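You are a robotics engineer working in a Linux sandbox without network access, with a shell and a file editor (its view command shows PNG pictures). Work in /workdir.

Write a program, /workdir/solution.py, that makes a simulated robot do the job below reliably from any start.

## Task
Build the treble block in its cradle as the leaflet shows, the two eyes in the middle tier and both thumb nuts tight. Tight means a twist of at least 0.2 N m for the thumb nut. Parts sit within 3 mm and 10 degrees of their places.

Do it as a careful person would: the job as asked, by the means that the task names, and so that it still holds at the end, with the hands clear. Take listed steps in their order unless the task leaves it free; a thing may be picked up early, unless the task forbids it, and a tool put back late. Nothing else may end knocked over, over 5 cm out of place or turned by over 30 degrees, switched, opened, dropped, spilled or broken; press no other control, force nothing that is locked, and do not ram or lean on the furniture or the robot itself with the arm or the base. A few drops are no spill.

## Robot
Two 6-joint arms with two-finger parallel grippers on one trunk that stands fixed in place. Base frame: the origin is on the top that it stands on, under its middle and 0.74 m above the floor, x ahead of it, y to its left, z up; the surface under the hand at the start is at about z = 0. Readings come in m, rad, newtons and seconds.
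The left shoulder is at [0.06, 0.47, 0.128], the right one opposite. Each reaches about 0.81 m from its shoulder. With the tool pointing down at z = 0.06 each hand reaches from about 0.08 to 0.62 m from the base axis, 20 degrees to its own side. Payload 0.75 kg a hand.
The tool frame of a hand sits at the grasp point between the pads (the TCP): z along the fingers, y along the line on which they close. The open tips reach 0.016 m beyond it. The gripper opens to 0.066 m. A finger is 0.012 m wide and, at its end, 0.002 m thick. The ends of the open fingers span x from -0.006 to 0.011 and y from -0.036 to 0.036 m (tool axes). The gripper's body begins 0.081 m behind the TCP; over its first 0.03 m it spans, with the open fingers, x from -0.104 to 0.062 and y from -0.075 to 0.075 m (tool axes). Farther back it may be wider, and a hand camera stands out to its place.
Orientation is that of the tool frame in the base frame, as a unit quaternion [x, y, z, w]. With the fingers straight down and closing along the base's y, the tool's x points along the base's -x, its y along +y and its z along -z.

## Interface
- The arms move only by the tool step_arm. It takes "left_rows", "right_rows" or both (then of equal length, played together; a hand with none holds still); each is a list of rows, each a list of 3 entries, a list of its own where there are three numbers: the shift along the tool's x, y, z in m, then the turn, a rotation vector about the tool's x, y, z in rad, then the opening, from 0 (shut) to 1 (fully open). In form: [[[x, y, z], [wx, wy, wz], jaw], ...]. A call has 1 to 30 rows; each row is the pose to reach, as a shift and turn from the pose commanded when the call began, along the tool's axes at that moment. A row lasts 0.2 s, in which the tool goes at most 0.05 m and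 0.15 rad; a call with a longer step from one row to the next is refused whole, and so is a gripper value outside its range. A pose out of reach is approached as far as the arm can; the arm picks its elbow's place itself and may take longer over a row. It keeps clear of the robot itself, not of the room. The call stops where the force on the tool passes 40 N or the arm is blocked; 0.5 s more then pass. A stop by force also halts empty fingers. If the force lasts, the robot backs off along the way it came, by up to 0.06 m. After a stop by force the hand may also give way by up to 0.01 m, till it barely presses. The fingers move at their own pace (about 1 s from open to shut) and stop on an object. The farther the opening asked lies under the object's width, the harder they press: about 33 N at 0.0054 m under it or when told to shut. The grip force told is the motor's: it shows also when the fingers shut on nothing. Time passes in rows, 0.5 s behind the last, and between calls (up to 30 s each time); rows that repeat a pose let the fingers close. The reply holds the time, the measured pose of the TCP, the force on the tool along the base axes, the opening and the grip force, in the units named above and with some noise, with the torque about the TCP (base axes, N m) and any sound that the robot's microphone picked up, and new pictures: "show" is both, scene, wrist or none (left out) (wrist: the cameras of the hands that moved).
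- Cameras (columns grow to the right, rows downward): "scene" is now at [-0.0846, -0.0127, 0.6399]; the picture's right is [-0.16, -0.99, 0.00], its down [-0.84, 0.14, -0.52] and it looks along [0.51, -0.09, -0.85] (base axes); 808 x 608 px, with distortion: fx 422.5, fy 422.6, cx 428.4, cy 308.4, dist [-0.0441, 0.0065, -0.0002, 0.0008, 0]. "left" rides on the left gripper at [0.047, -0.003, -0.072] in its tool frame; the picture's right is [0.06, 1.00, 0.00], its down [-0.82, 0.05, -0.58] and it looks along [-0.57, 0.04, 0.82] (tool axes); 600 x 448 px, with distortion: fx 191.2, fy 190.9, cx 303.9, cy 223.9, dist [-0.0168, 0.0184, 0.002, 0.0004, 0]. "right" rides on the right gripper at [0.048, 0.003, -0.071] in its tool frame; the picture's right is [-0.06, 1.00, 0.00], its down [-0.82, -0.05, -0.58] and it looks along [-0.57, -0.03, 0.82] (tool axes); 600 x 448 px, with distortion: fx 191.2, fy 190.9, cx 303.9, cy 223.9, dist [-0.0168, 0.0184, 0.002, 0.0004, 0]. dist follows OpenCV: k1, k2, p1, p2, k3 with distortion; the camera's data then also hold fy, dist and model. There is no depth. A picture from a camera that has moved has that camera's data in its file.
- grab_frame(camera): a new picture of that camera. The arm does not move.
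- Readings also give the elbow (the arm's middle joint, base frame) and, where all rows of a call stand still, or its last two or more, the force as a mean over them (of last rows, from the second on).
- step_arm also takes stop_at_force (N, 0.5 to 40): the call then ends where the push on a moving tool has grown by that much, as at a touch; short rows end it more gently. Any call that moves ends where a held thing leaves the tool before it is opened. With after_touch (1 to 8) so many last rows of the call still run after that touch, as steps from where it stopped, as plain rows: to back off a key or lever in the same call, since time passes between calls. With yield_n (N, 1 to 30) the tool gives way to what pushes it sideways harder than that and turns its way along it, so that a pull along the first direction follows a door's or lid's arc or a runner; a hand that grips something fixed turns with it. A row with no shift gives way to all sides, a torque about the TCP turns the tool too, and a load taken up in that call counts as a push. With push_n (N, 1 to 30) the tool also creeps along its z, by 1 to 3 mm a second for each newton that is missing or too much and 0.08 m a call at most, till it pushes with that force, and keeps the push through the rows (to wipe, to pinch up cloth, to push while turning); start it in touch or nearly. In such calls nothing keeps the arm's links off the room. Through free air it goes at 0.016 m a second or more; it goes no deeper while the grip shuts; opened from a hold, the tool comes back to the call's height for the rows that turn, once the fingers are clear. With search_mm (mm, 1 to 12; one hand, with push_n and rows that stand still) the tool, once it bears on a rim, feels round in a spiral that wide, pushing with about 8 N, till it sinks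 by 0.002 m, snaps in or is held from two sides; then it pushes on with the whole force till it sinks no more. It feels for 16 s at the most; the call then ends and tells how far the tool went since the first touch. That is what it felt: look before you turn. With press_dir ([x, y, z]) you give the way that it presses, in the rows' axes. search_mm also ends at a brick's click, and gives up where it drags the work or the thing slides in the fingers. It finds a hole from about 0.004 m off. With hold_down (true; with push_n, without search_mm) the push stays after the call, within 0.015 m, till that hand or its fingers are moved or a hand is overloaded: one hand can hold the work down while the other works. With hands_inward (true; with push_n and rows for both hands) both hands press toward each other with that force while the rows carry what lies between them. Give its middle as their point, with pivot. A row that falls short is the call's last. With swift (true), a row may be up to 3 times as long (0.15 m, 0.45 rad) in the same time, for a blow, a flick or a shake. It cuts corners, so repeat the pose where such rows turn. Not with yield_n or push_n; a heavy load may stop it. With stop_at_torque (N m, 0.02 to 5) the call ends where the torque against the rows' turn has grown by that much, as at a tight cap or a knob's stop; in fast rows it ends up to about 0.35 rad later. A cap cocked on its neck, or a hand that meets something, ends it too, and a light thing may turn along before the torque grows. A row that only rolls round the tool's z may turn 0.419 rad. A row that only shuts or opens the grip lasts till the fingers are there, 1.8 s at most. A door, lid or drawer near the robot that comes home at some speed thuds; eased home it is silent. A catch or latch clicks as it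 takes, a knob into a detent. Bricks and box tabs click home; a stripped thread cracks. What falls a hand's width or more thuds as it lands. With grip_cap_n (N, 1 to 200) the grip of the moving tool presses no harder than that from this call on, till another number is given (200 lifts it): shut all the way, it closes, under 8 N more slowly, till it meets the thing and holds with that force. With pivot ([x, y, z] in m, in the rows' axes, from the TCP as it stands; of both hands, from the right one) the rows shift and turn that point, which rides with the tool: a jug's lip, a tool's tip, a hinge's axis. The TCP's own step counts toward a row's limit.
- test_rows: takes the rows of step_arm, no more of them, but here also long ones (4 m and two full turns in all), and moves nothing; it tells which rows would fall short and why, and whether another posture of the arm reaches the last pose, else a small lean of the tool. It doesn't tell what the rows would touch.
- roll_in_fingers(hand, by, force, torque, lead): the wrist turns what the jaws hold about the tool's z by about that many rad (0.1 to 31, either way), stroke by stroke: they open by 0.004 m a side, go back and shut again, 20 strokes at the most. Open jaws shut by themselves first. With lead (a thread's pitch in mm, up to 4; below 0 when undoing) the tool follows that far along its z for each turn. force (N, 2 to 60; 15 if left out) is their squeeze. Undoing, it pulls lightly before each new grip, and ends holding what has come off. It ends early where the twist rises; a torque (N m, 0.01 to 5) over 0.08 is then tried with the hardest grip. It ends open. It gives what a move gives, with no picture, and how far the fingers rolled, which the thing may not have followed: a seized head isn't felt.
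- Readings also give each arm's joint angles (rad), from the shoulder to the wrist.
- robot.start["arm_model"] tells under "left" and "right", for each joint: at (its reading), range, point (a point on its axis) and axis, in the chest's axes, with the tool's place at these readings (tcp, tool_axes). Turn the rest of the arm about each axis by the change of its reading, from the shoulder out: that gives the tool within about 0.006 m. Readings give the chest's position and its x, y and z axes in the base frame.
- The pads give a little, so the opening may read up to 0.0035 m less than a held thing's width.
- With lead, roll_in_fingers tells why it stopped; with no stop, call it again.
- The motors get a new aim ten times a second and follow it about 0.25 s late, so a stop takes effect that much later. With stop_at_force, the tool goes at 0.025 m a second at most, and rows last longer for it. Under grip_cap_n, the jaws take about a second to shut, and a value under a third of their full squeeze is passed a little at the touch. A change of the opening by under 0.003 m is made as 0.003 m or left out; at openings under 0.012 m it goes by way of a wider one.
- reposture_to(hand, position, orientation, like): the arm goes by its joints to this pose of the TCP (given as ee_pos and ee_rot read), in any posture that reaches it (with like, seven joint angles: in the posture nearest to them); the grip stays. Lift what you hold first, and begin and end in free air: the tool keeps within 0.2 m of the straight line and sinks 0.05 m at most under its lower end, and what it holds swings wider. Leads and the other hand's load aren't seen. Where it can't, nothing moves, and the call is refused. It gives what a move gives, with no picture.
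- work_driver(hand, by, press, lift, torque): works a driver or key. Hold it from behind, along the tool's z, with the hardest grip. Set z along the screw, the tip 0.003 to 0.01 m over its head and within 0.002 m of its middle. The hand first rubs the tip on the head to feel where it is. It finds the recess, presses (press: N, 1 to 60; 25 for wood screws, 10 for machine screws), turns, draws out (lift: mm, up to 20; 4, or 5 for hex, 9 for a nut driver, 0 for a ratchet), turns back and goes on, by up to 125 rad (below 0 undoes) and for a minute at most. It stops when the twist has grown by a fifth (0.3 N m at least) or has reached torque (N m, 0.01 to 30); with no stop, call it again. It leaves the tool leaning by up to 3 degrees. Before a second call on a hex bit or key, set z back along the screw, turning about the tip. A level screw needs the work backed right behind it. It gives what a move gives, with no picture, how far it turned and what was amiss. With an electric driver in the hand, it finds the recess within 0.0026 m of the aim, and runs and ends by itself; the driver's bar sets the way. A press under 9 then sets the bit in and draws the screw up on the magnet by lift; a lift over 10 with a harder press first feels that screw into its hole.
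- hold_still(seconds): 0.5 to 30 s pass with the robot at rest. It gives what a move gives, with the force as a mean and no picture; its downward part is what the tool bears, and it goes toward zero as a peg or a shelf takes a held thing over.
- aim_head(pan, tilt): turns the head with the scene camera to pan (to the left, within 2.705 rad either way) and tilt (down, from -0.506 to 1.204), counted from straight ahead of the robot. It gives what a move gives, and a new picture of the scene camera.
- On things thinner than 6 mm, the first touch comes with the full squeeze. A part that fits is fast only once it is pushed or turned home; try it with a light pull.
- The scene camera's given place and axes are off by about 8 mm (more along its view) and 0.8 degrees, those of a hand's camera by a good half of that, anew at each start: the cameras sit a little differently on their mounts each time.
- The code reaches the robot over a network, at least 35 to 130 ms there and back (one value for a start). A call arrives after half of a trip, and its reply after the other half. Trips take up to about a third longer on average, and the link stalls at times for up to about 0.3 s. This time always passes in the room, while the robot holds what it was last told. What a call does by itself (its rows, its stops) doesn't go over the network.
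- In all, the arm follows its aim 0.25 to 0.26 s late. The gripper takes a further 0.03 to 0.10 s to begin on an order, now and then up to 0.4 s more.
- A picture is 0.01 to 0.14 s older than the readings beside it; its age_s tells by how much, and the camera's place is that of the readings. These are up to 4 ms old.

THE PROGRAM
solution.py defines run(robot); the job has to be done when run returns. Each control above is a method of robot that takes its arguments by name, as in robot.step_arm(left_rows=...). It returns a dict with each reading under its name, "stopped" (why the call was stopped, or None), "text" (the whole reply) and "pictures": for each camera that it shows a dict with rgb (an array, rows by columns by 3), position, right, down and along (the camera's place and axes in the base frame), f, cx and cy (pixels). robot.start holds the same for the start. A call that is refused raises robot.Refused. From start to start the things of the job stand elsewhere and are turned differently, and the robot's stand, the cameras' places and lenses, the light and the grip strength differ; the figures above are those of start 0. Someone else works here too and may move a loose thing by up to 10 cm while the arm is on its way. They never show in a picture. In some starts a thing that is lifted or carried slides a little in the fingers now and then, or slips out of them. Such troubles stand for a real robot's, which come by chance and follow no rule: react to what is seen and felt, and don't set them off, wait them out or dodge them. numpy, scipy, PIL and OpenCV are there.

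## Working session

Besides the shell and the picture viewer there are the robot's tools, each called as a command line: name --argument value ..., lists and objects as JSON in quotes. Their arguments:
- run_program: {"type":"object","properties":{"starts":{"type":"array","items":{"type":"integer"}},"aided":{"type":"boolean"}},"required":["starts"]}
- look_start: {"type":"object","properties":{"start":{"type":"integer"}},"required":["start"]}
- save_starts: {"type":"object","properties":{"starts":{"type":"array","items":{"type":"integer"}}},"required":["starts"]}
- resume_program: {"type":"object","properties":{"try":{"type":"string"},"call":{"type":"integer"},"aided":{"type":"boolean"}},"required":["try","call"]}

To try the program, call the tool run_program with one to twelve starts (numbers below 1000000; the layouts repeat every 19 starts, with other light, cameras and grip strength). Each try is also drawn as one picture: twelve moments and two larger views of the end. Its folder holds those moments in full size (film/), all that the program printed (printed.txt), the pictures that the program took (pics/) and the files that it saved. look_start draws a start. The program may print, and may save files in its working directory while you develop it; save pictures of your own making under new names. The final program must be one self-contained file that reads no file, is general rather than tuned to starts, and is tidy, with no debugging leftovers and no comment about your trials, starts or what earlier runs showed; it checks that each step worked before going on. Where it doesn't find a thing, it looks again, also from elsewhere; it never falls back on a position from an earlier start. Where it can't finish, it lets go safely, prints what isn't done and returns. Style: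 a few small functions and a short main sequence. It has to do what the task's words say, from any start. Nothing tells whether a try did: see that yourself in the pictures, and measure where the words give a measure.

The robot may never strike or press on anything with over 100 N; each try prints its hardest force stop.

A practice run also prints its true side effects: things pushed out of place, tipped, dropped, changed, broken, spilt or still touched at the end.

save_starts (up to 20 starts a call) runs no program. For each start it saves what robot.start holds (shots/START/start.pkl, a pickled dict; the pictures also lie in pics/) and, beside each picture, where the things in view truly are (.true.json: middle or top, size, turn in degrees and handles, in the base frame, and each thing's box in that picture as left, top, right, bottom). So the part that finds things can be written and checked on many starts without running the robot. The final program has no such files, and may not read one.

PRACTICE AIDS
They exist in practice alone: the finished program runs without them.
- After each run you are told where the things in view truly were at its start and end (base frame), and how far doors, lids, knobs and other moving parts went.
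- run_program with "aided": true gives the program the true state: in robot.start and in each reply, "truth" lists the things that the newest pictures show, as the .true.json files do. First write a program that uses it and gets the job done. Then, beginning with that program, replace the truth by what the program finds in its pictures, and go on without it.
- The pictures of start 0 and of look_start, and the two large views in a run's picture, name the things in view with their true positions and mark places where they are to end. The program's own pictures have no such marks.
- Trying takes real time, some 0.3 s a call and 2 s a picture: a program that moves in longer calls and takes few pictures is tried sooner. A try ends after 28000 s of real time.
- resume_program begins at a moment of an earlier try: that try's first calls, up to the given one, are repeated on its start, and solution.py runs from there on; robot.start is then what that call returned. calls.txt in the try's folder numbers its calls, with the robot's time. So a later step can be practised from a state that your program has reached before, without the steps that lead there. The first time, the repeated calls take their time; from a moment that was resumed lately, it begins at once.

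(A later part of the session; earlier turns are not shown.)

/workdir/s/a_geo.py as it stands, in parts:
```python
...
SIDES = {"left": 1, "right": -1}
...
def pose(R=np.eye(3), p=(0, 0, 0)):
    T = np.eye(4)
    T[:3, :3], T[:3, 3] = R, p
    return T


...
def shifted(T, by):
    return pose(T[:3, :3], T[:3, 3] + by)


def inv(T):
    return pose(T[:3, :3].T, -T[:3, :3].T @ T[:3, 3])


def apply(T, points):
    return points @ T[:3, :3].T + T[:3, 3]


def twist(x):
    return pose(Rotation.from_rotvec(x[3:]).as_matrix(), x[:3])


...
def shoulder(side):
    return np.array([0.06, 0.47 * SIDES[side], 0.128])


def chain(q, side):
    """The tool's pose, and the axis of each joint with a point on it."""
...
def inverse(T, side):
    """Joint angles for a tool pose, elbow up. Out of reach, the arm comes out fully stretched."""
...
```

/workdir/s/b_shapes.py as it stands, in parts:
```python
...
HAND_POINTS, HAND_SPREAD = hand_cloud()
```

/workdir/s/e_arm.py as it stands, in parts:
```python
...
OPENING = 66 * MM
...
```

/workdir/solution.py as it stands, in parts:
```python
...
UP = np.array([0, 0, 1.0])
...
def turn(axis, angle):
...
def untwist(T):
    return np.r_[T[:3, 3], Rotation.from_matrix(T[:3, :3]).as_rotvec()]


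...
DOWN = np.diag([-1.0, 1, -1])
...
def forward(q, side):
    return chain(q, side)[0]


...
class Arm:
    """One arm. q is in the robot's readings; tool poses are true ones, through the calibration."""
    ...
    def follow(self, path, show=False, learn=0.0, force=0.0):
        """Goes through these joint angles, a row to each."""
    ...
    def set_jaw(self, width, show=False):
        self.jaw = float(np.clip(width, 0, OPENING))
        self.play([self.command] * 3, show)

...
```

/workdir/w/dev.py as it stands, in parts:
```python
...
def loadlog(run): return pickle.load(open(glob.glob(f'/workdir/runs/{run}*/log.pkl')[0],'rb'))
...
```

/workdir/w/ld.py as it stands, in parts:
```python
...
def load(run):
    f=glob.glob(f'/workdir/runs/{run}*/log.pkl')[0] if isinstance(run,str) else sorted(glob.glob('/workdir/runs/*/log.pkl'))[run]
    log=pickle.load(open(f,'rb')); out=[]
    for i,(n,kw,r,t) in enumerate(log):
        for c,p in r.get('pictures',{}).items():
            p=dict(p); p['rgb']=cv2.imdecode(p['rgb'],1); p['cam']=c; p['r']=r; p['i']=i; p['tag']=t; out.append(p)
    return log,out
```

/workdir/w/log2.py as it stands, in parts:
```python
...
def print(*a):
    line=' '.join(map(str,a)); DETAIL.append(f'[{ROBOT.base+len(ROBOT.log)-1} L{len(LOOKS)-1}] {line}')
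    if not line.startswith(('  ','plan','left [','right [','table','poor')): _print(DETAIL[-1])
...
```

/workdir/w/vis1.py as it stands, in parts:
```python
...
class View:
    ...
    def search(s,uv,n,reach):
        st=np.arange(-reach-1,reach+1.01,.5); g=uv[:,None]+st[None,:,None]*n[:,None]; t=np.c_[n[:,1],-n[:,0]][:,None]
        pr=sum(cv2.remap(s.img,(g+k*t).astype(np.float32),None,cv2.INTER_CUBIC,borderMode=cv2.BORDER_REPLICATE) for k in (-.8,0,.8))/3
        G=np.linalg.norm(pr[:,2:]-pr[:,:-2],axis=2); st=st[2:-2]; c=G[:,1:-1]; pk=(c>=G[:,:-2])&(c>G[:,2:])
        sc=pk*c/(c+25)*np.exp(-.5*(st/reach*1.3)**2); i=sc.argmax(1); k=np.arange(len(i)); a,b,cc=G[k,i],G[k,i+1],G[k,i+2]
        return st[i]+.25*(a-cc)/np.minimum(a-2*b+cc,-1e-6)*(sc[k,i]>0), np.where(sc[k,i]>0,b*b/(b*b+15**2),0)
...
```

View /workdir/w/a.png

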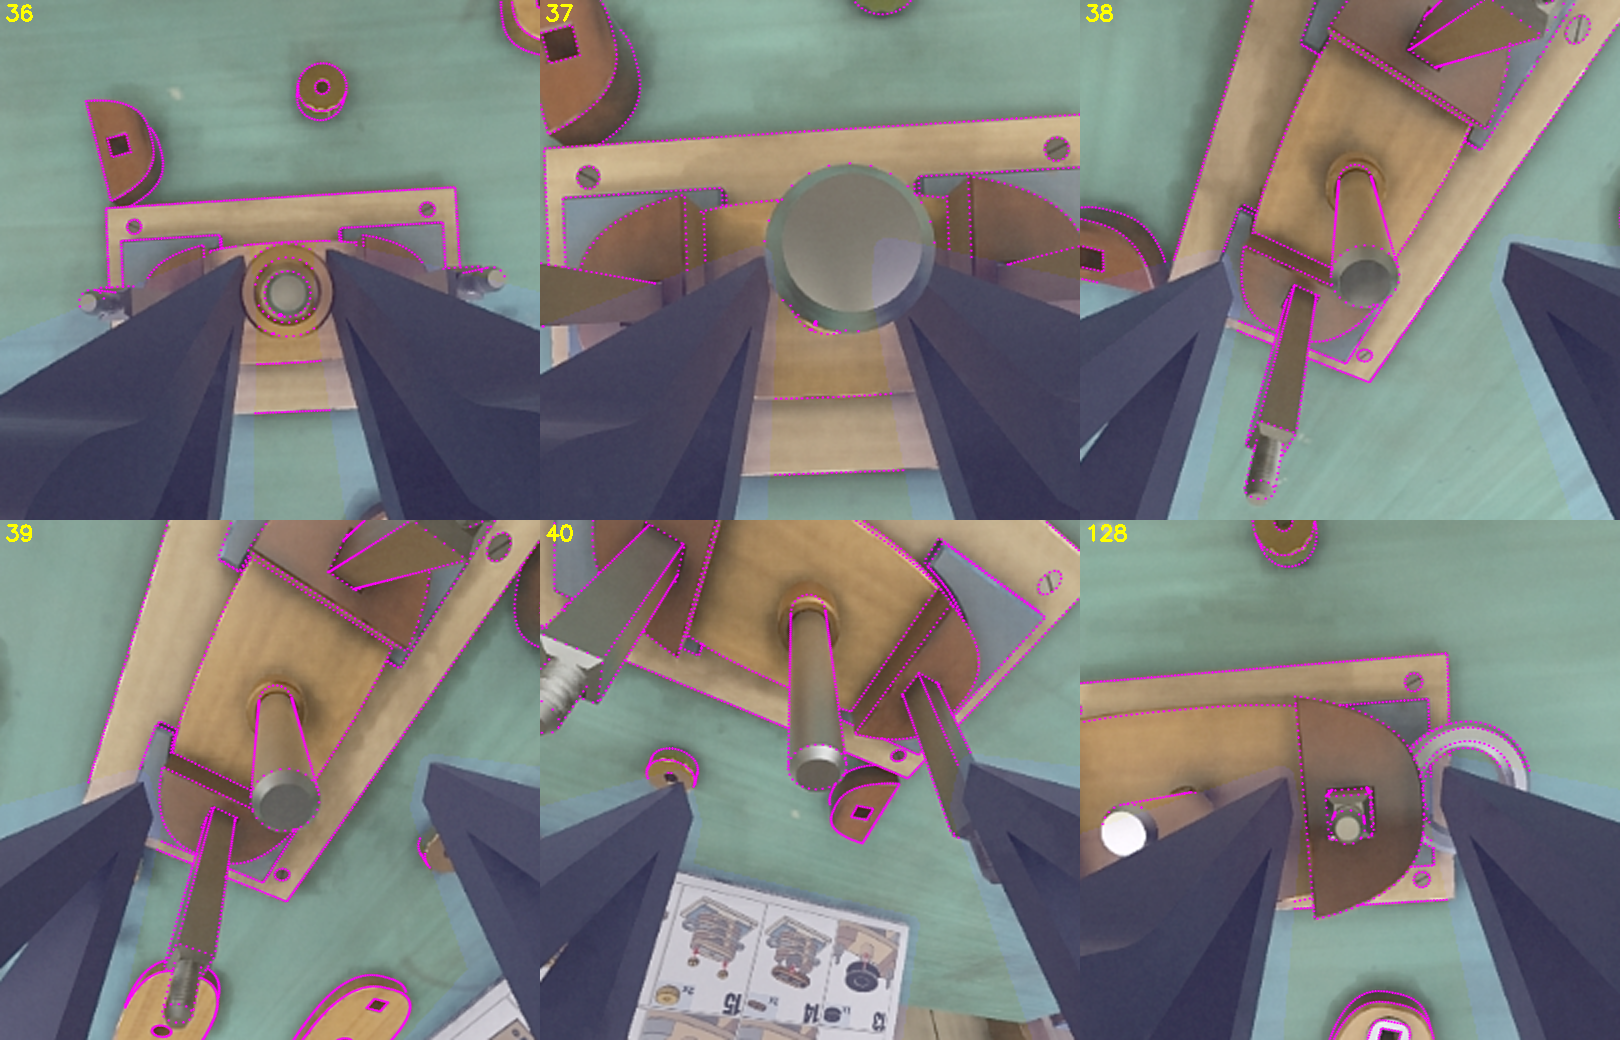

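```bash
cd /workdir; cat > w/t37.py <<'E'
"""rows that met the robot's body"""
from dev import *
import re
for run in sys.argv[1:]:
    log=loadlog(run); C={}
    for n,(name,kw,r,_) in enumerate(log):
        if name=='reposture_to': C[kw['hand']]=pose(Rotation.from_quat(kw['orientation']).as_matrix(),kw['position'])
        for side in SIDES:
            if side+'_rows' in kw and side in C:
                rows=[C[side]@twist(np.r_[m[0],m[1]]) for m in kw[side+'_rows']]; C[side]=rows[-1]
                l=[l for l in r['text'].split('\n') if 'short by' in l]
                if l:
                    print(run,n,len(rows),l[0][50:200])
                    k=int(re.search(r'row (\d+)',l[0]).group(1))-1
                    for j in range(max(0,k-2),min(len(rows),k+3)):
                        T=rows[j]; P=apply(T,HAND_POINTS+HAND_SPREAD*kw[side+'_rows'][j][2]*OPENING); q=inverse(T,side); d=np.hypot(*(P-shoulder(side))[:,:2].T); d0=np.hypot(*P[:,:2].T); at=chain(q,side)[2]
                        print('   ',j+1,'tcp',T[:3,3].round(3),'z',T[:3,2].round(2),'q',q.round(2),'own %.3f at z %.3f'%(d.min(),P[d.argmin(),2]),(inv(T)@np.r_[P[d.argmin()],1])[:3].round(3),'mast %.3f at z %.3f'%(d0.min(),P[d0.argmin(),2]),'wrist',at[3].round(3))
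E
python3 w/t37.py 033_start35 033_start47 2>&1 | head -40; cat w/t20.py
```

```text
033_start35 303 21 rm can: row 19 (row 19: the arm would meet the robot's body; short by 0.008 m and 0.0 rad)
    17 tcp [0.14  0.046 0.1  ] z [ 0.35  0.22 -0.91] q [-1.55  0.44  1.44  0.36  1.5   0.97] own 0.367 at z 0.181 [ 0.025 -0.075 -0.077] mast 0.009 at z 0.166 wrist [0.071 0.002 0.282]
    18 tcp [0.14  0.046 0.08 ] z [ 0.34  0.22 -0.91] q [-1.55  0.47  1.47  0.36  1.45  0.95] own 0.367 at z 0.161 [ 0.025 -0.075 -0.077] mast 0.009 at z 0.147 wrist [0.071 0.002 0.262]
    19 tcp [0.14  0.046 0.06 ] z [ 0.34  0.22 -0.91] q [-1.55  0.49  1.5   0.36  1.39  0.93] own 0.367 at z 0.141 [ 0.025 -0.075 -0.077] mast 0.009 at z 0.127 wrist [0.071 0.002 0.242]
    20 tcp [0.14  0.046 0.06 ] z [ 0.34  0.22 -0.91] q [-1.55  0.49  1.5   0.36  1.39  0.93] own 0.367 at z 0.141 [ 0.025 -0.075 -0.077] mast 0.009 at z 0.127 wrist [0.071 0.002 0.242]
    21 tcp [0.14  0.046 0.06 ] z [ 0.34  0.22 -0.91] q [-1.55  0.49  1.5   0.36  1.39  0.93] own 0.367 at z 0.141 [ 0.025 -0.075 -0.077] mast 0.009 at z 0.127 wrist [0.071 0.002 0.242]
033_start47 707 21 rm can: row 18 (row 18: the arm would meet the robot's body; short by 0.005 m and 0.0 rad)
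    16 tcp [0.134 0.367 0.13 ] z [-0.37  0.44 -0.82] q [-0.91 -0.27  2.33 -0.02  1.7   0.  ] own 0.112 at z 0.222 [ 0.065  0.002 -0.067] mast 0.289 at z 0.209 wrist [0.207 0.279 0.293]
    17 tcp [0.134 0.367 0.11 ] z [-0.37  0.44 -0.82] q [-0.91 -0.24  2.37 -0.02  1.62  0.  ] own 0.112 at z 0.202 [ 0.065  0.002 -0.067] mast 0.289 at z 0.189 wrist [0.207 0.279 0.273]
    18 tcp [0.133 0.368 0.09 ] z [-0.37  0.44 -0.82] q [-0.91 -0.19  2.41 -0.02  1.54  0.  ] own 0.111 at z 0.182 [ 0.065  0.002 -0.067] mast 0.289 at z 0.169 wrist [0.207 0.279 0.253]
    19 tcp [0.133 0.368 0.07 ] z [-0.37  0.44 -0.82] q [-0.91 -0.14  2.44 -0.02  1.45  0.01] own 0.111 at z 0.162 [ 0.065  0.002 -0.067] mast 0.289 at z 0.149 wrist [0.207 0.279 0.233]
    20 tcp [0.133 0.368 0.07 ] z [-0.37  0.44 -0.82] q [-0.91 -0.14  2.44 -0.02  1.45  0.01] own 0.111 at z 0.162 [ 0.065  0.002 -0.067] mast 0.289 at z 0.149 wrist [0.207 0.279 0.233]
033_start47 711 24 rm can: row 21 (row 21: the arm would meet the robot's body; short by 0.006 m and 0.0 rad)
    19 tcp [0.134 0.367 0.129] z [-0.36  0.45 -0.82] q [-0.92 -0.27  2.33 -0.02  1.7   0.  ] own 0.112 at z 0.221 [ 0.065  0.002 -0.067] mast 0.288 at z 0.208 wrist [0.206 0.278 0.293]
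    20 tcp [0.133 0.367 0.109] z [-0.36  0.45 -0.82] q [-0.92 -0.23  2.37 -0.02  1.62  0.  ] own 0.112 at z 0.201 [ 0.065  0.002 -0.067] mast 0.288 at z 0.188 wrist [0.206 0.278 0.273]
    21 tcp [0.133 0.367 0.089] z [-0.36  0.45 -0.82] q [-0.92 -0.19  2.41 -0.02  1.54  0.  ] own 0.112 at z 0.182 [ 0.065  0.002 -0.067] mast 0.288 at z 0.168 wrist [0.206 0.278 0.253]
    22 tcp [0.133 0.367 0.069] z [-0.36  0.45 -0.82] q [-0.92 -0.14  2.44 -0.02  1.45  0.01] own 0.111 at z 0.162 [ 0.065  0.002 -0.067] mast 0.288 at z 0.148 wrist [0.206 0.278 0.233]
    23 tcp [0.133 0.367 0.069] z [-0.36  0.45 -0.82] q [-0.92 -0.14  2.44 -0.02  1.45  0.01] own 0.111 at z 0.162 [ 0.065  0.002 -0.067] mast 0.288 at z 0.148 wrist [0.206 0.278 0.233]
033_start47 715 24 rm can: row 21 (row 21: the arm would meet the robot's body; short by 0.006 m and 0.0 rad)
    19 tcp [0.133 0.367 0.129] z [-0.36  0.45 -0.82] q [-0.92 -0.27  2.33 -0.02  1.7   0.  ] own 0.112 at z 0.221 [ 0.065  0.002 -0.067] mast 0.288 at z 0.208 wrist [0.206 0.278 0.292]
    20 tcp [0.133 0.367 0.109] z [-0.36  0.45 -0.82] q [-0.92 -0.23  2.37 -0.02  1.62  0.  ] own 0.112 at z 0.201 [ 0.065  0.002 -0.067] mast 0.288 at z 0.188 wrist [0.206 0.278 0.272]
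    21 tcp [0.133 0.367 0.089] z [-0.36  0.45 -0.82] q [-0.92 -0.19  2.41 -0.02  1.53  0.01] own 0.112 at z 0.181 [ 0.065  0.002 -0.067] mast 0.288 at z 0.168 wrist [0.206 0.278 0.252]
    22 tcp [0.133 0.367 0.069] z [-0.36  0.45 -0.82] q [-0.92 -0.14  2.44 -0.02  1.45  0.01] own 0.111 at z 0.161 [ 0.065  0.002 -0.067] mast 0.288 at z 0.148 wrist [0.206 0.278 0.232]
    23 tcp [0.133 0.367 0.069] z [-0.36  0.45 -0.82] q [-0.92 -0.14  2.44 -0.02  1.45  0.01] own 0.111 at z 0.161 [ 0.065  0.002 -0.067] mast 0.288 at z 0.148 wrist [0.206 0.278 0.232]
033_start47 719 24 rm can: row 21 (row 21: the arm would meet the robot's body; short by 0.008 m and 0.0 rad)
    19 tcp [0.134 0.367 0.129] z [-0.37  0.44 -0.82] q [-0.91 -0.27  2.33 -0.02  1.7   0.  ] own 0.112 at z 0.221 [ 0.065  0.002 -0.067] mast 0.289 at z 0.208 wrist [0.207 0.279 0.292]
    20 tcp [0.134 0.367 0.109] z [-0.37  0.44 -0.82] q [-0.91 -0.23  2.37 -0.02  1.62  0.  ] own 0.112 at z 0.201 [ 0.065  0.002 -0.067] mast 0.289 at z 0.188 wrist [0.207 0.279 0.272]
    21 tcp [0.134 0.368 0.089] z [-0.37  0.44 -0.82] q [-0.91 -0.19  2.41 -0.02  1.53  0.  ] own 0.112 at z 0.181 [ 0.065  0.002 -0.067] mast 0.289 at z 0.168 wrist [0.207 0.279 0.253]
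    22 tcp [0.134 0.368 0.069] z [-0.37  0.44 -0.82] q [-0.91 -0.14  2.44 -0.02  1.45  0.01] own 0.111 at z 0.161 [ 0.065  0.002 -0.067] mast 0.289 at z 0.148 wrist [0.207 0.279 0.233]
    23 tcp [0.134 0.368 0.069] z [-0.37  0.44 -0.82] q [-0.91 -0.14  2.44 -0.02  1.45  0.01] own 0.111 at z 0.161 [ 0.065  0.002 -0.067] mast 0.289 at z 0.148 wrist [0.207 0.279 0.233]
033_start47 723 24 rm can: row 21 (row 21: the arm would meet the robot's body; short by 0.007 m and 0.0 rad)
    19 tcp [0.133 0.367 0.129] z [-0.36  0.45 -0.82] q [-0.92 -0.27  2.33 -0.02  1.7   0.  ] own 0.112 at z 0.221 [ 0.065  0.002 -0.067] mast 0.288 at z 0.208 wrist [0.206 0.278 0.292]
    20 tcp [0.133 0.367 0.109] z [-0.36  0.45 -0.82] q [-0.92 -0.23  2.37 -0.02  1.62  0.  ] own 0.112 at z 0.201 [ 0.065  0.002 -0.067] mast 0.288 at z 0.188 wrist [0.206 0.278 0.272]
    21 tcp [0.133 0.367 0.089] z [-0.36  0.45 -0.82] q [-0.92 -0.19  2.41 -0.02  1.53  0.  ] own 0.111 at z 0.181 [ 0.065  0.002 -0.067] mast 0.288 at z 0.168 wrist [0.205 0.278 0.253]
    22 tcp [0.133 0.367 0.069] z [-0.36  0.45 -0.82] q [-0.92 -0.14  2.44 -0.02  1.45  0.01] own 0.111 at z 0.161 [ 0.065  0.002 -0.067] mast 0.288 at z 0.148 wrist [0.205 0.278 0.233]
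    23 tcp [0.133 0.367 0.069] z [-0.36  0.45 -0.82] q [-0.92 -0.14  2.44 -0.02  1.45  0.01] own 0.111 at z 0.161 [ 0.065  0.002 -0.067] mast 0.288 at z 0.148 wrist [0.205 0.278 0.233]
033_start47 727 24 rm can: row 21 (row 21: the arm would meet the robot's body; short by 0.007 m and 0.0 rad)
    19 tcp [0.134 0.367 0.129] z [-0.37  0.44 -0.82] q [-0.92 -0.27  2.33 -0.02  1.69  0.  ] own 0.112 at z 0.221 [ 0.065  0.002 -0.067] mast 0.289 at z 0.208 wrist [0.207 0.279 0.292]
    20 tcp [0.134 0.367 0.109] z [-0.37  0.44 -0.82] q [-0.92 -0.23  2.37 -0.02  1.62  0.  ] own 0.112 at z 0.201 [ 0.065  0.002 -0.067] mast 0.289 at z 0.188 wrist [0.207 0.279 0.272]
    21 tcp [0.134 0.368 0.089] z [-0.37  0.44 -0.82] q [-0.92 -0.19  2.41 -0.02  1.53  0.  ] own 0.111 at z 0.181 [ 0.065  0.002 -0.067] mast 0.289 at z 0.168 wrist [0.207 0.279 0.252]
from dev import *
import io,contextlib
SC=pickle.load(open('w/scenecams.pkl','rb'))
class A:
    def __init__(s,side): s.side=side; s.offsets=Error(np.ones(6))
def layout(k):
    s=pickle.load(open(f'shots/{k}/start.pkl','rb')); v=View(s['pictures']['scene']); cam=SC[k][0]
    tr=json.load(open(f'shots/{k}/pics/000_scene.true.json')); tr=truth(tr if isinstance(tr,list) else tr['things'])
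    F=TableMap(v,cam).things(STOCK)
    tr+=[f[:2] for f in F if f[0]=='cradle'][:1]
    tr+=[f[:2] for f in F if f[0]=='nut' and min(gap(f[1],t[1]) for t in tr)>.02 and f[1][0,3]<.6 and abs(f[1][1,3])<.55][:2]
    return tr
import os
if not os.path.exists('w/layouts.pkl'):
    L={k:layout(k) for k in range(19)}
    for run,d,cam in pickle.load(open('w/over.pkl','rb'))[:12]:
        k=int(run[-2:])-19; view=View.__new__(View); view.__dict__=d
        B,l=TableMap(view,cam).furniture(); view.cover(apply(inv(cam),l),3)
        S=[(kk,*fit_on_table(view,cam,kk,T)) for kk,T,sc in TableMap(view,cam,B).things(STOCK)]
        S=[s for s in S if s[2]>.37]
        lg=loadlog(run); T={}
        for n,kw,rep,_ in lg:
            for t in rep.get('truth',[]) or []: T[(t['name'],round(t['centre'][0],2),round(t['centre'][1],2))]=t
        tr=[t for t in truth(list(T.values())) if t[0]!='nut']
        sh=np.median([min((P[:3,3]-s[1][:3,3] for kk,P in tr),key=np.linalg.norm) for s in S],0)
        ex=[(s[0],shifted(s[1],sh)) for s in S if s[0] in('cradle','nut')]
        L[k]=tr+[e for e in ex if e[0]=='cradle' or min(gap(e[1],t[1]) for t in tr)>.02]
    pickle.dump(L,open('w/layouts.pkl','wb'))
L=pickle.load(open('w/layouts.pkl','rb'))
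for k in map(int,sys.argv[1:]):
    w=World.__new__(World); w.arms=[A(s) for s in SIDES]; w.things=[Thing(*t) for t in L[k]]
    if not w.loose('cradle'): print(k,'no cradle'); continue
    c=w.one('cradle'); c.built=True; x,y=c.T[:2,3]; w.table=np.array([[0,y-.62],[x+.38,y+.62]]); w.leaflet=np.array([[x+.2+b,y+s,z] for b,z in((0,0),(.155,.26)) for s in(-.21,.21)])
    out=[]; t0=time.time()
    for kind,side,z in steps():
        if not w.loose(kind): out.append(kind[:5]+':none'); continue
        seat=seat_for(w,kind,side,z)
        for n in range(4):
            try:
                with contextlib.redirect_stdout(io.StringIO()) as f: take,put,to=plan_move(w,[take.thing] if n else w.loose(kind),seat,[])
            except Failure as e:
                out.append(kind[:5]+':FAIL'); t=w.loose(kind)[0]; t.T=seat.place(); t.built=True; break
            p=f.getvalue().split(); i=p.index('w')
            out.append(f"{kind[:5]}{'' if to is seat else '*'}:{take.arm.side[0]}{p[i-3]}/w{p[i+1]}/{p[i+3]}"+(f'/d{p[i+5]}' if p[i+5]!='0' else ''))
            take.thing.T=to.place()
            if to is seat: take.thing.built=True; break
    print(k,c.T[:2,3],'%.0fs'%(time.time()-t0),' '.join(out),flush=True)
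```

```bash
cd /workdir; python3 - <<'E'
import sys; sys.path.insert(0,'w')
from dev import *
log=loadlog('033_start47'); print(log[707][2]['text'][:900])
E
cat s/[a-f]_*.py > solution.py; cat >> solution.py <<'E'

import pickle
def run(robot):
    arm=Arm(robot,'left'); arm.set_jaw(.062); out=[]
    arm.follow([*np.linspace(arm.goal,np.array([-.9,-.1,1.7,0,1.55,0]),14)])
    back=inv(forward(arm.command,'left'))
    for head in (-.9,-.1,-1.45):
      for yaw,lean in ((0,-35),(0,-40),(0,-15),(np.pi,25),(np.pi,35),(np.pi/2,-5),(np.pi/2,-35),(np.pi/2,25),(np.pi/4,-35),(-np.pi/4,-35),(3*np.pi/4,25)):
        for z in ((.012,.04,.06,.08,.1,.13) if head==-.9 else (.012,.07)):
            R=turn(2,head+yaw)@turn(1,-np.radians(lean))@DOWN
            Ts=[pose(R,shoulder('left')*[1,1,0]+turn(2,head)[:,0]*r+UP*z) for r in np.r_[.3,np.linspace(.24,.1,29)]]
            rows=[[m[:3].tolist(),m[3:].tolist(),.062/OPENING] for m in (untwist(back@T) for T in Ts)]
            try: t=robot.test_rows(left_rows=rows)['text']
            except robot.Refused as e: t='REF '+str(e)
            out.append((head,yaw,lean,z,Ts,t))
    for y in (0,.06,.12):
      for yaw,lean in ((0,-5),(np.pi,-5),(np.pi,-25),(np.pi/2,-5)):
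        for z in (.012,.06):
            R=turn(2,yaw+(-np.pi*2 if yaw>3 else 0))@turn(1,-np.radians(lean))@DOWN
            Ts=[pose(R,(x,y,z)) for x in np.r_[.3,np.linspace(.22,.08,29)]]
            rows=[[m[:3].tolist(),m[3:].tolist(),.062/OPENING] for m in (untwist(back@T) for T in Ts)]
            try: t=robot.test_rows(left_rows=rows)['text']
            except robot.Refused as e: t='REF '+str(e)
            out.append((10+y,yaw,lean,z,Ts,t))
    pickle.dump(out,open('probe.pkl','wb'))
E
```

```text
t: 3197.9
left_ee_pos: [0.1352, 0.3666, 0.097]
left_ee_rot: [0.419, 0.857, 0.123, -0.273]
left_contact_force: [2.8, -0.1, 6.3]
left_wrist_torque: [0.25, 0.09, -0.05]
left_gripper_width: 0.0619
left_grasp_force: 0.0
left_joint angles: [0.911, -0.208, 0.0, 2.393, 0.019, 1.566, -0.005]
left_elbow: [0.0579, 0.473, 0.4342]
left hand out of reach, approached as far as the arm can: row 18 (row 18: the arm would meet the robot's body; short by 0.005 m and 0.0 rad)
right_ee_pos: [0.34, -0.499, 0.3196]
right_ee_rot: [0.053, 0.996, -0.005, 0.078]
right_contact_force: [-0.2, 0.4, 0.5]
right_wrist_torque: [0.01, 0.0, 0.01]
right_gripper_width: 0.066
right_grasp_force: 0.2
right_joint angles: [-0.101, -0.318, 0.0, 1.6, -0.003, 1.703, 0.003]
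right_elbow: [0.0231, -0.466, 0.432]
left joints allow a turn about the tool's z of: [2.967, -2.967]
chest position: [-0.0001, 0.0001, 0.128]
chest axes: [[1.0, 0.
```

run_program --starts '[47]' --aided true

```text
start 47: the program ran to its end; ended at 19 s after 137 calls; force stops 0; side effects: none; picture: runs/034_start47/film.png
truly, at the start (base frame, m): bolted cheek middle [0.45, 0.158, 0.054], turned -144.0 degrees; wooden spacer middle [0.141, 0.365, 0.009], turned -53.0 degrees; wooden spacer middle [0.251, 0.323, 0.009], turned 12.0 degrees; sheave bush middle [0.055, -0.271, 0.008], turned 68.0 degrees; block sheave middle [0.257, -0.357, 0.008], turned 140.0 degrees; block partition middle [0.375, -0.248, 0.005], turned -78.0 degrees; large eye spacer middle [0.383, 0.332, 0.009], turned -65.0 degrees; small eye spacer middle [0.171, 0.143, 0.009], turned 12.0 degrees; sheave bush middle [0.155, 0.047, 0.008], turned 143.0 degrees; block sheave middle [0.113, -0.129, 0.008], turned 67.0 degrees; block partition middle [0.492, -0.236, 0.005], turned -98.0 degrees; wooden spacer middle [0.226, -0.015, 0.009], turned -151.0 degrees; wooden spacer middle [0.186, 0.24, 0.009], turned 171.0 degrees; sheave bush middle [0.62, -0.308, 0.008], turned 110.0 degrees; block sheave middle [0.243, -0.114, 0.008], turned -30.0 degrees; strapped cheek middle [0.276, 0.161, 0.007], turned -70.0 degrees
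truly, at the end (base frame, m): bolted cheek middle [0.45, 0.158, 0.054], turned -144.0 degrees; wooden spacer middle [0.141, 0.365, 0.009], turned -53.0 degrees; wooden spacer middle [0.251, 0.323, 0.009], turned 12.0 degrees; sheave bush middle [0.055, -0.271, 0.008], turned 68.0 degrees; block sheave middle [0.257, -0.357, 0.008], turned 140.0 degrees; block partition middle [0.375, -0.248, 0.005], turned -78.0 degrees; large eye spacer middle [0.383, 0.332, 0.009], turned -65.0 degrees; small eye spacer middle [0.171, 0.143, 0.009], turned 12.0 degrees; sheave bush middle [0.155, 0.047, 0.008], turned 143.0 degrees; block sheave middle [0.113, -0.129, 0.008], turned 67.0 degrees; block partition middle [0.492, -0.236, 0.005], turned -98.0 degrees; wooden spacer middle [0.226, -0.015, 0.009], turned -151.0 degrees; wooden spacer middle [0.186, 0.24, 0.009], turned 171.0 degrees; sheave bush middle [0.62, -0.308, 0.008], turned 110.0 degrees; block sheave middle [0.243, -0.114, 0.008], turned -30.0 degrees; strapped cheek middle [0.276, 0.161, 0.007], turned -70.0 degrees
```

```bash
cd /workdir; python3 - <<'E'
import sys; sys.path.insert(0,'w')
from dev import *
out=pickle.load(open(glob.glob('runs/034*/probe.pkl')[0],'rb'))
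for o in out[:3]+out[-2:]: print(o[:4],o[5][:600],'\n')
E
```

```text
(-0.9, 0, -35, 0.012) left hand would fall short: row 28, 29, 30 (row 28: the arm would meet the robot's body; short by 0.006 m and 0.0 rad; no clear posture reaches the last pose from here) 

(-0.9, 0, -35, 0.04) left hand would fall short: row 25, 26, 27, 28, 29, 30 (row 25: the arm would meet the robot's body; short by 0.005 m and 0.0 rad; no clear posture reaches the last pose from here) 

(-0.9, 0, -35, 0.06) left hand would fall short: row 25, 26, 27, 28, 29, 30 (row 25: the arm would meet the robot's body; short by 0.006 m and 0.0 rad; no clear posture reaches the last pose from here) 

(10.12, 1.5707963267948966, -5, 0.012) every row is in reach 

(10.12, 1.5707963267948966, -5, 0.06) every row is in reach 
```

```bash
cd /workdir; cat > w/t38.py <<'E'
from dev import *
import re
out=pickle.load(open(glob.glob('runs/034*/probe.pkl')[0],'rb'))
for head,yaw,lean,z,Ts,t in out:
    m=re.search(r'\(row (\d+): (.*?); short by ([\d.]+)',t)
    if not m: print(head,'%.1f'%yaw,lean,z,t[:40]); continue
    k=int(m.group(1))-1; c=shoulder('left') if head<5 else np.zeros(3)
    T=shifted(Ts[k],(Ts[k-1][:3,3]-Ts[k][:3,3])/max(1e-9,np.linalg.norm(Ts[k-1][:3,3]-Ts[k][:3,3]))*0.005)
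    L=HAND_POINTS+HAND_SPREAD*.062; P=apply(T,L); d=np.hypot(*(P-c)[:,:2].T)
    s=' '.join('%3.0f'%(d[(P[:,2]>a)&(P[:,2]<=a+.03)].min(initial=.999)*1e3) for a in np.arange(0,.24,.03))
    print(head,'%.1f'%yaw,lean,z,'row',k+1,m.group(2)[-12:],m.group(3),'r %.3f'%np.hypot(*(T[:2,3]-c[:2])),'|',s,'|',(L[d.argmin()]*1e3).round(),'%.3f'%P[d.argmin(),2],inverse(T,'left')[[2,4]].round(2))
E
python3 w/t38.py
```

```text
-0.9 0.0 -35 0.012 row 28 robot's body 0.006 r 0.115 | 104 112 122 100 113 178 200 222 | [ 65.   2. -67.] 0.104 [2.54 1.19]
-0.9 0.0 -35 0.04 row 25 robot's body 0.005 r 0.130 | 121 118 128 134 115 128 193 215 | [ 65.  -2. -67.] 0.132 [2.47 1.33]
-0.9 0.0 -35 0.06 row 25 robot's body 0.006 r 0.130 | 999 118 121 131 119 115 185 201 | [ 65.  -2. -67.] 0.152 [2.44 1.41]
-0.9 0.0 -35 0.08 row 25 robot's body 0.006 r 0.130 | 999 999 118 125 134 115 123 186 | [ 65.  -2. -67.] 0.172 [2.41 1.5 ]
-0.9 0.0 -35 0.1 row 29 robot's body 0.004 r 0.110 | 999 999 102  99 108 114  95 108 | [ 65.   2. -67.] 0.192 [2.44 1.58]
-0.9 0.0 -35 0.13 every row is in reach
-0.9 0.0 -40 0.012 row 28 robot's body 0.004 r 0.115 | 103 114 127 108 123 199 223 999 | [  8. -31.  16.] 0.005 [2.5  1.25]
-0.9 0.0 -40 0.04 row 25 robot's body 0.006 r 0.130 | 123 117 130 141 123 138 214 238 | [  8. -31.  16.] 0.033 [2.43 1.38]
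-0.9 0.0 -40 0.06 row 25 robot's body 0.007 r 0.130 | 999 117 121 134 130 123 197 222 | [  8. -31.  16.] 0.053 [2.41 1.46]
-0.9 0.0 -40 0.08 row 25 robot's body 0.007 r 0.130 | 999 999 117 125 137 123 129 205 | [  8. -31.  16.] 0.073 [2.38 1.54]
-0.9 0.0 -40 0.1 every row is in reach
-0.9 0.0 -40 0.13 every row is in reach
-0.9 0.0 -15 0.012 row 26 robot's body 0.006 r 0.125 | 116 115  97  80 129 132 142 149 | [ 65.  -2. -67.] 0.094 [2.69 0.97]
-0.9 0.0 -15 0.04 row 26 robot's body 0.006 r 0.125 | 117 116 115  88  80 129 132 142 | [ 65.  -2. -67.] 0.122 [2.65 1.12]
-0.9 0.0 -15 0.06 row 26 robot's body 0.008 r 0.125 | 999 117 116 115  80  82 132 136 | [ 65.  -2. -67.] 0.142 [2.61 1.22]
-0.9 0.0 -15 0.08 row 26 robot's body 0.008 r 0.125 | 999 999 116 115 115  80  86 132 | [ 65.  -2. -67.] 0.162 [2.56 1.31]
-0.9 0.0 -15 0.1 row 28 robot's body 0.007 r 0.115 | 999 999 107 107 105  78  70 119 | [ 65.  -2. -67.] 0.182 [2.54 1.42]
-0.9 0.0 -15 0.13 every row is in reach
-0.9 3.1 25 0.012 row 1 he shoulder) 0.006 r 0.295 | 287 292 295 282 240 245 260 360 | [-104.   -4.  -92.] 0.139 [1.96 1.28]
-0.9 3.1 25 0.04 row 1 he shoulder) 0.005 r 0.295 | 287 287 292 295 282 240 248 260 | [-104.   -4.  -92.] 0.167 [1.94 1.37]
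-0.9 3.1 25 0.06 row 1 he shoulder) 0.005 r 0.295 | 999 287 289 293 296 261 240 251 | [-104.   -4.  -92.] 0.187 [1.91 1.43]
-0.9 3.1 25 0.08 row 1 he shoulder) 0.004 r 0.295 | 999 999 287 291 295 286 240 243 | [-104.   -4.  -92.] 0.207 [1.89 1.49]
-0.9 3.1 25 0.1 row 1 he shoulder) 0.004 r 0.295 | 999 999 287 287 292 295 282 240 | [-104.   -4.  -92.] 0.227 [1.86 1.55]
-0.9 3.1 25 0.13 row 1 he shoulder) 0.003 r 0.295 | 999 999 999 287 287 292 295 282 | [-104.   -4.  -92.] 0.257 [1.8  1.64]
-0.9 3.1 35 0.012 row 1 he shoulder) 0.006 r 0.295 | 285 295 304 303 263 267 286 402 | [-104.   -4.  -92.] 0.147 [1.84 1.46]
-0.9 3.1 35 0.04 row 1 he shoulder) 0.005 r 0.295 | 285 286 296 305 301 263 267 290 | [-104.   -4.  -92.] 0.175 [1.82 1.54]
-0.9 3.1 35 0.06 row 1 he shoulder) 0.005 r 0.295 | 999 285 289 299 311 288 263 274 | [-104.   -4.  -92.] 0.195 [1.8 1.6]
-0.9 3.1 35 0.08 row 1 he shoulder) 0.004 r 0.295 | 999 999 285 293 302 303 275 263 | [-104.   -4.  -92.] 0.215 [1.78 1.65]
-0.9 3.1 35 0.1 row 1 he shoulder) 0.004 r 0.295 | 999 999 285 286 296 305 301 263 | [-104.   -4.  -92.] 0.235 [1.75 1.71]
-0.9 3.1 35 0.13 row 1 he shoulder) 0.003 r 0.295 | 999 999 999 285 286 296 305 301 | [-104.   -4.  -92.] 0.265 [1.7 1.8]
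-0.9 1.6 -5 0.012 row 13 robot's body 0.005 r 0.190 | 143 136 115 115 115 160 160 160 | [  10.   75. -108.] 0.120 [2.64 0.75]
-0.9 1.6 -5 0.04 row 17 robot's body 0.008 r 0.170 | 135 122 115  95  95 140 140 140 | [  10.   75. -108.] 0.148 [2.65 0.9 ]
-0.9 1.6 -5 0.06 row 18 robot's body 0.006 r 0.165 | 999 126 114 110  90  90 135 135 | [  10.   75. -108.] 0.168 [2.63 1.01]
-0.9 1.6 -5 0.08 row 20 robot's body 0.007 r 0.155 | 999 999 112 101 100  80  80 125 | [  10.   75. -108.] 0.188 [2.6  1.12]
-0.9 1.6 -5 0.1 row 22 robot's body 0.007 r 0.145 | 999 999 110  97  90  70  70 115 | [  10.   75. -108.] 0.208 [2.58 1.23]
-0.9 1.6 -5 0.13 every row is in reach
-0.9 1.6 -35 0.012 row 13 robot's body 0.004 r 0.190 | 142 136 117 118 169 172 181 193 | [ 25.  75. -77.] 0.089 [2.57 1.01]
-0.9 1.6 -35 0.04 row 17 robot's body 0.007 r 0.170 | 135 121 116  98  99 151 154 164 | [ 25.  75. -77.] 0.117 [2.6  1.13]
-0.9 1.6 -35 0.06 row 17 robot's body 0.004 r 0.170 | 999 129 119 108  98 101 151 157 | [ 25.  75. -77.] 0.137 [2.57 1.22]
-0.9 1.6 -35 0.08 row 19 robot's body 0.006 r 0.160 | 999 999 114 107  92  88  95 141 | [ 25.  75. -77.] 0.157 [2.57 1.31]
-0.9 1.6 -35 0.1 row 26 robot's body 0.005 r 0.125 | 999 999  90  77  71  55  56 110 | [ 25.  75. -77.] 0.177 [2.6  1.47]
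-0.9 1.6 -35 0.13 every row is in reach
-0.9 1.6 25 0.012 row 15 robot's body 0.007 r 0.180 | 132 126 106 106 154 153 158 163 | [-19.  75. -77.] 0.090 [2.63 0.9 ]
-0.9 1.6 25 0.04 row 17 robot's body 0.006 r 0.170 | 134 122 116  96  97 144 144 148 | [-19.  75. -77.] 0.118 [2.63 1.04]
-0.9 1.6 25 0.06 row 18 robot's body 0.003 r 0.165 | 999 125 114 106  91  93 139 139 | [-19.  75. -77.] 0.138 [2.6  1.14]
-0.9 1.6 25 0.08 row 20 robot's body 0.005 r 0.155 | 999 999 110 102  87  81  84 129 | [-19.  75. -77.] 0.158 [2.59 1.24]
-0.9 1.6 25 0.1 row 21 robot's body 0.003 r 0.150 | 999 999 114 102  96  77  77 124 | [-19.  75. -77.] 0.178 [2.56 1.34]
-0.9 1.6 25 0.13 every row is in reach
-0.9 0.8 -35 0.012 row 21 robot's body 0.004 r 0.150 | 116 117 121 132 142 185 206 227 | [ 8. 33. 16.] 0.004 [2.49 1.17]
-0.9 0.8 -35 0.04 row 21 robot's body 0.006 r 0.150 | 118 116 117 121 132 142 185 206 | [ 8. 33. 16.] 0.032 [2.46 1.29]
-0.9 0.8 -35 0.06 row 21 robot's body 0.007 r 0.150 | 999 116 116 118 124 132 179 192 | [ 8. 33. 16.] 0.052 [2.44 1.37]
-0.9 0.8 -35 0.08 row 21 robot's body 0.007 r 0.150 | 999 999 116 117 119 132 138 179 | [ 8. 33. 16.] 0.072 [2.41 1.45]
-0.9 0.8 -35 0.1 row 30 robot's body 0.004 r 0.105 | 999 999  74  71  74  80  88  97 | [ 8. 33. 16.] 0.092 [2.51 1.56]
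-0.9 0.8 -35 0.13 every row is in reach
-0.9 -0.8 -35 0.012 row 24 robot's body 0.006 r 0.135 | 101 102 107 118 127 172 192 213 | [  8. -33.  16.] 0.004 [2.54 1.16]
-0.9 -0.8 -35 0.04 row 22 robot's body 0.006 r 0.145 | 113 111 112 116 127 137 181 201 | [  8. -33.  16.] 0.032 [2.48 1.29]
-0.9 -0.8 -35 0.06 row 22 robot's body 0.007 r 0.145 | 999 111 111 113 119 127 174 188 | [  8. -33.  16.] 0.052 [2.46 1.37]
-0.9 -0.8 -35 0.08 row 22 robot's body 0.007 r 0.145 | 999 999 111 112 114 127 133 174 | [  8. -33.  16.] 0.072 [2.43 1.45]
-0.9 -0.8 -35 0.1 row 27 robot's body 0.005 r 0.120 | 999 999  89  86  88  93 103 112 | [  8. -33.  16.] 0.092 [2.47 1.55]
-0.9 -0.8 -35 0.13 every row is in reach
-0.9 2.4 25 0.012 row 23 robot's body 0.004 r 0.140 | 108 107 107 112  85  88  97 178 | [-104.   26.  -92.] 0.139 [2.6  1.05]
-0.9 2.4 25 0.04 row 23 robot's body 0.004 r 0.140 | 111 108 107 107 112  85  90  97 | [-104.   26.  -92.] 0.167 [2.57 1.18]
-0.9 2.4 25 0.06 row 23 robot's body 0.004 r 0.140 | 999 110 107 107 108  97  85  92 | [-104.   26.  -92.] 0.187 [2.53 1.27]
-0.9 2.4 25 0.08 row 23 robot's body 0.004 r 0.140 | 999 999 109 107 107 117  85  87 | [-104.   26.  -92.] 0.207 [2.5  1.36]
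-0.9 2.4 25 0.1 row 25 robot's body 0.008 r 0.130 | 999 999 101  99  97  98 103  75 | [-104.   26.  -92.] 0.227 [2.48 1.46]
-0.9 2.4 25 0.13 every row is in reach
-0.1 0.0 -35 0.012 row 28 robot's body 0.004 r 0.115 | 104 112 122 100 113 178 200 222 | [ 65.  -2. -67.] 0.104 [2.54 1.19]
-0.1 0.0 -35 0.07 row 25 robot's body 0.004 r 0.130 | 999 121 118 128 134 115 128 193 | [ 65.  -2. -67.] 0.162 [2.43 1.45]
-0.1 0.0 -40 0.012 row 29 robot's body 0.008 r 0.110 |  98 109 122 103 118 194 218 999 | [ 8. 31. 16.] 0.005 [2.52 1.24]
-0.1 0.0 -40 0.07 row 25 robot's body 0.005 r 0.130 | 999 123 117 130 141 123 138 214 | [ 8. 31. 16.] 0.063 [2.39 1.5 ]
-0.1 0.0 -15 0.012 row 26 robot's body 0.004 r 0.125 | 116 115  97  80 129 132 142 149 | [ 65.  -2. -67.] 0.094 [2.69 0.97]
-0.1 0.0 -15 0.07 row 26 robot's body 0.006 r 0.125 | 999 117 116 115  88  80 129 132 | [ 65.  -2. -67.] 0.152 [2.59 1.26]
-0.1 3.1 25 0.012 row 1 he shoulder) 0.01 r 0.295 | 287 292 295 282 240 245 260 360 | [-104.   -4.  -92.] 0.139 [1.96 1.28]
-0.1 3.1 25 0.07 row 1 he shoulder) 0.009 r 0.295 | 999 287 287 292 295 282 240 248 | [-104.   -4.  -92.] 0.197 [1.9  1.46]
-0.1 3.1 35 0.012 row 1 he shoulder) 0.011 r 0.295 | 285 295 304 303 263 267 286 402 | [-104.   -4.  -92.] 0.147 [1.84 1.46]
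-0.1 3.1 35 0.07 row 1 he shoulder) 0.01 r 0.295 | 999 285 286 296 305 301 263 267 | [-104.   -4.  -92.] 0.205 [1.79 1.63]
-0.1 1.6 -5 0.012 row 14 robot's body 0.004 r 0.185 | 138 131 110 110 110 155 155 155 | [  10.   75. -108.] 0.120 [2.65 0.75]
-0.1 1.6 -5 0.07 row 20 robot's body 0.006 r 0.155 | 999 120 107 100  80  80 125 125 | [  10.   75. -108.] 0.178 [2.63 1.07]
-0.1 1.6 -35 0.012 row 14 robot's body 0.005 r 0.185 | 137 131 113 113 165 167 177 189 | [ 25.  75. -77.] 0.089 [2.58 1.01]
-0.1 1.6 -35 0.07 row 19 robot's body 0.007 r 0.160 | 999 125 112 106  88  89 141 145 | [ 25.  75. -77.] 0.147 [2.58 1.27]
-0.1 1.6 25 0.012 row 14 robot's body 0.007 r 0.185 | 137 131 111 111 159 158 162 168 | [-19.  75. -77.] 0.090 [2.62 0.9 ]
-0.1 1.6 25 0.07 row 19 robot's body 0.006 r 0.160 | 999 124 112 106  86  87 134 134 | [-19.  75. -77.] 0.148 [2.6  1.19]
-0.1 0.8 -35 0.012 row 22 robot's body 0.005 r 0.145 | 111 112 116 127 137 181 201 222 | [ 8. 33. 16.] 0.004 [2.51 1.17]
-0.1 0.8 -35 0.07 row 22 robot's body 0.004 r 0.145 | 999 113 111 112 116 127 137 181 | [ 8. 33. 16.] 0.062 [2.44 1.41]
-0.1 -0.8 -35 0.012 row 22 robot's body 0.007 r 0.145 | 111 112 116 127 137 181 201 222 | [  8. -33.  16.] 0.004 [2.51 1.17]
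-0.1 -0.8 -35 0.07 row 22 robot's body 0.008 r 0.145 | 999 113 111 112 116 127 137 181 | [  8. -33.  16.] 0.062 [2.44 1.41]
-0.1 2.4 25 0.012 row 1 he shoulder) 0.062 r 0.295 | 261 258 258 262 238 242 252 326 | [-104.   26.  -92.] 0.139 [2.04 1.19]
-0.1 2.4 25 0.07 row 1 he shoulder) 0.057 r 0.295 | 999 265 261 258 258 262 238 244 | [-104.   26.  -92.] 0.197 [1.98 1.37]
-1.45 0.0 -35 0.012 row 29 robot's body 0.006 r 0.110 |  99 108 118  95 108 173 195 217 | [ 65.   2. -67.] 0.104 [2.56 1.18]
-1.45 0.0 -35 0.07 row 26 robot's body 0.005 r 0.125 | 999 116 113 123 129 110 123 188 | [ 65.  -2. -67.] 0.162 [2.44 1.45]
-1.45 0.0 -40 0.012 row 29 robot's body 0.004 r 0.110 |  98 109 122 103 118 194 218 999 | [  8. -31.  16.] 0.005 [2.52 1.24]
-1.45 0.0 -40 0.07 row 26 robot's body 0.006 r 0.125 | 999 118 113 125 136 118 133 209 | [  8. -31.  16.] 0.063 [2.41 1.5 ]
-1.45 0.0 -15 0.012 row 27 robot's body 0.006 r 0.120 | 111 110  92  75 124 127 137 144 | [ 65.   2. -67.] 0.094 [2.71 0.97]
-1.45 0.0 -15 0.07 row 27 robot's body 0.007 r 0.120 | 999 112 111 110  83  75 124 127 | [ 65.   2. -67.] 0.152 [2.6  1.27]
-1.45 3.1 25 0.012 row 1 he shoulder) 0.009 r 0.295 | 287 292 295 282 240 245 260 360 | [-104.    4.  -92.] 0.139 [1.96 1.28]
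-1.45 3.1 25 0.07 row 1 he shoulder) 0.007 r 0.295 | 999 287 287 292 295 282 240 248 | [-104.    4.  -92.] 0.197 [1.9  1.46]
-1.45 3.1 35 0.012 row 1 he shoulder) 0.009 r 0.295 | 285 295 304 303 263 267 286 402 | [-104.   -4.  -92.] 0.147 [1.84 1.46]
-1.45 3.1 35 0.07 row 1 he shoulder) 0.008 r 0.295 | 999 285 286 296 305 301 263 267 | [-104.   -4.  -92.] 0.205 [1.79 1.63]
-1.45 1.6 -5 0.012 row 15 robot's body 0.007 r 0.180 | 133 126 105 105 105 150 150 150 | [  10.   75. -108.] 0.120 [2.67 0.75]
-1.45 1.6 -5 0.07 row 20 robot's body 0.005 r 0.155 | 999 120 107 100  80  80 125 125 | [  10.   75. -108.] 0.178 [2.63 1.07]
-1.45 1.6 -35 0.012 row 15 robot's body 0.003 r 0.180 | 132 126 108 108 160 163 173 184 | [ 25.  75. -77.] 0.089 [2.6  1.01]
-1.45 1.6 -35 0.07 row 20 robot's body 0.004 r 0.155 | 999 120 107 101  83  84 137 140 | [ 25.  75. -77.] 0.147 [2.6  1.28]
-1.45 1.6 25 0.012 row 14 robot's body 0.004 r 0.185 | 137 131 111 111 159 158 162 168 | [-19.  75. -77.] 0.090 [2.62 0.9 ]
-1.45 1.6 25 0.07 row 19 robot's body 0.006 r 0.160 | 999 124 112 106  86  87 134 134 | [-19.  75. -77.] 0.148 [2.6  1.19]
-1.45 0.8 -35 0.012 row 23 robot's body 0.004 r 0.140 | 106 107 112 123 132 176 197 218 | [ 8. 33. 16.] 0.004 [2.52 1.16]
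-1.45 0.8 -35 0.07 row 24 robot's body 0.007 r 0.135 | 999 104 101 103 107 118 127 172 | [ 8. 33. 16.] 0.062 [2.47 1.41]
-1.45 -0.8 -35 0.012 row 1 robot's body 0.012 r 0.295 | 260 260 262 270 287 325 344 363 | [ 19. -48. -20.] 0.039 [1.95 1.35]
-1.45 -0.8 -35 0.07 row 22 robot's body 0.004 r 0.145 | 999 113 111 112 116 127 137 181 | [  8. -33.  16.] 0.062 [2.44 1.41]
-1.45 2.4 25 0.012 row 21 robot's body 0.005 r 0.150 | 118 116 117 122  95  98 107 187 | [-104.   26.  -92.] 0.139 [2.57 1.05]
-1.45 2.4 25 0.07 row 22 robot's body 0.005 r 0.145 | 999 116 113 112 112 117  90  95 | [-104.   26.  -92.] 0.197 [2.5  1.31]
10 0.0 -5 0.012 every row is in reach
10 0.0 -5 0.06 every row is in reach
10 3.1 -5 0.012 row 20 robot's body 0.007 r 0.135 | 124 111 109  22  20  91  89  85 | [-104.   -4. -140.] 0.142 [1.5  1.07]
10 3.1 -5 0.06 row 23 robot's body 0.006 r 0.120 | 999 117 105  95   9   7   6  75 | [-104.   -4. -140.] 0.190 [1.45 1.2 ]
10 3.1 -25 0.012 row 10 robot's body 0.006 r 0.185 | 163  49  35  32  87  77  61  72 | [-104.   -4. -140.] 0.095 [1.53 1.05]
10 3.1 -25 0.06 row 14 robot's body 0.007 r 0.165 | 999 159 133  23  12  33  63  52 | [-104.   -4. -140.] 0.143 [1.49 1.18]
10 1.6 -5 0.012 row 25 robot's body 0.004 r 0.110 |  63  56  35  35  35  80  80  80 | [  10.   75. -108.] 0.120 [1.6  0.95]
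10 1.6 -5 0.06 row 29 robot's body 0.005 r 0.090 | 999  51  39  35  15  15  60  60 | [  10.   75. -108.] 0.168 [1.55 1.08]
10.06 0.0 -5 0.012 every row is in reach
10.06 0.0 -5 0.06 every row is in reach
10.06 3.1 -5 0.012 every row is in reach
10.06 3.1 -5 0.06 every row is in reach
10.06 3.1 -25 0.012 row 27 robot's body 0.005 r 0.117 |  76  39  34  34  30  30  30  30 | [  -6.   30. -230.] 0.218 [1.82 1.02]
10.06 3.1 -25 0.06 every row is in reach
10.06 1.6 -5 0.012 row 30 robot's body 0.004 r 0.104 |  59  48  46  43  46  69  71  73 | [ 25.  75. -77.] 0.091 [1.89 0.84]
10.06 1.6 -5 0.06 every row is in reach
10.12 0.0 -5 0.012 every row is in reach
10.12 0.0 -5 0.06 every row is in reach
10.12 3.1 -5 0.012 every row is in reach
10.12 3.1 -5 0.06 every row is in reach
10.12 3.1 -25 0.012 every row is in reach
10.12 3.1 -25 0.06 every row is in reach
10.12 1.6 -5 0.012 every row is in reach
10.12 1.6 -5 0.06 every row is in reach
```

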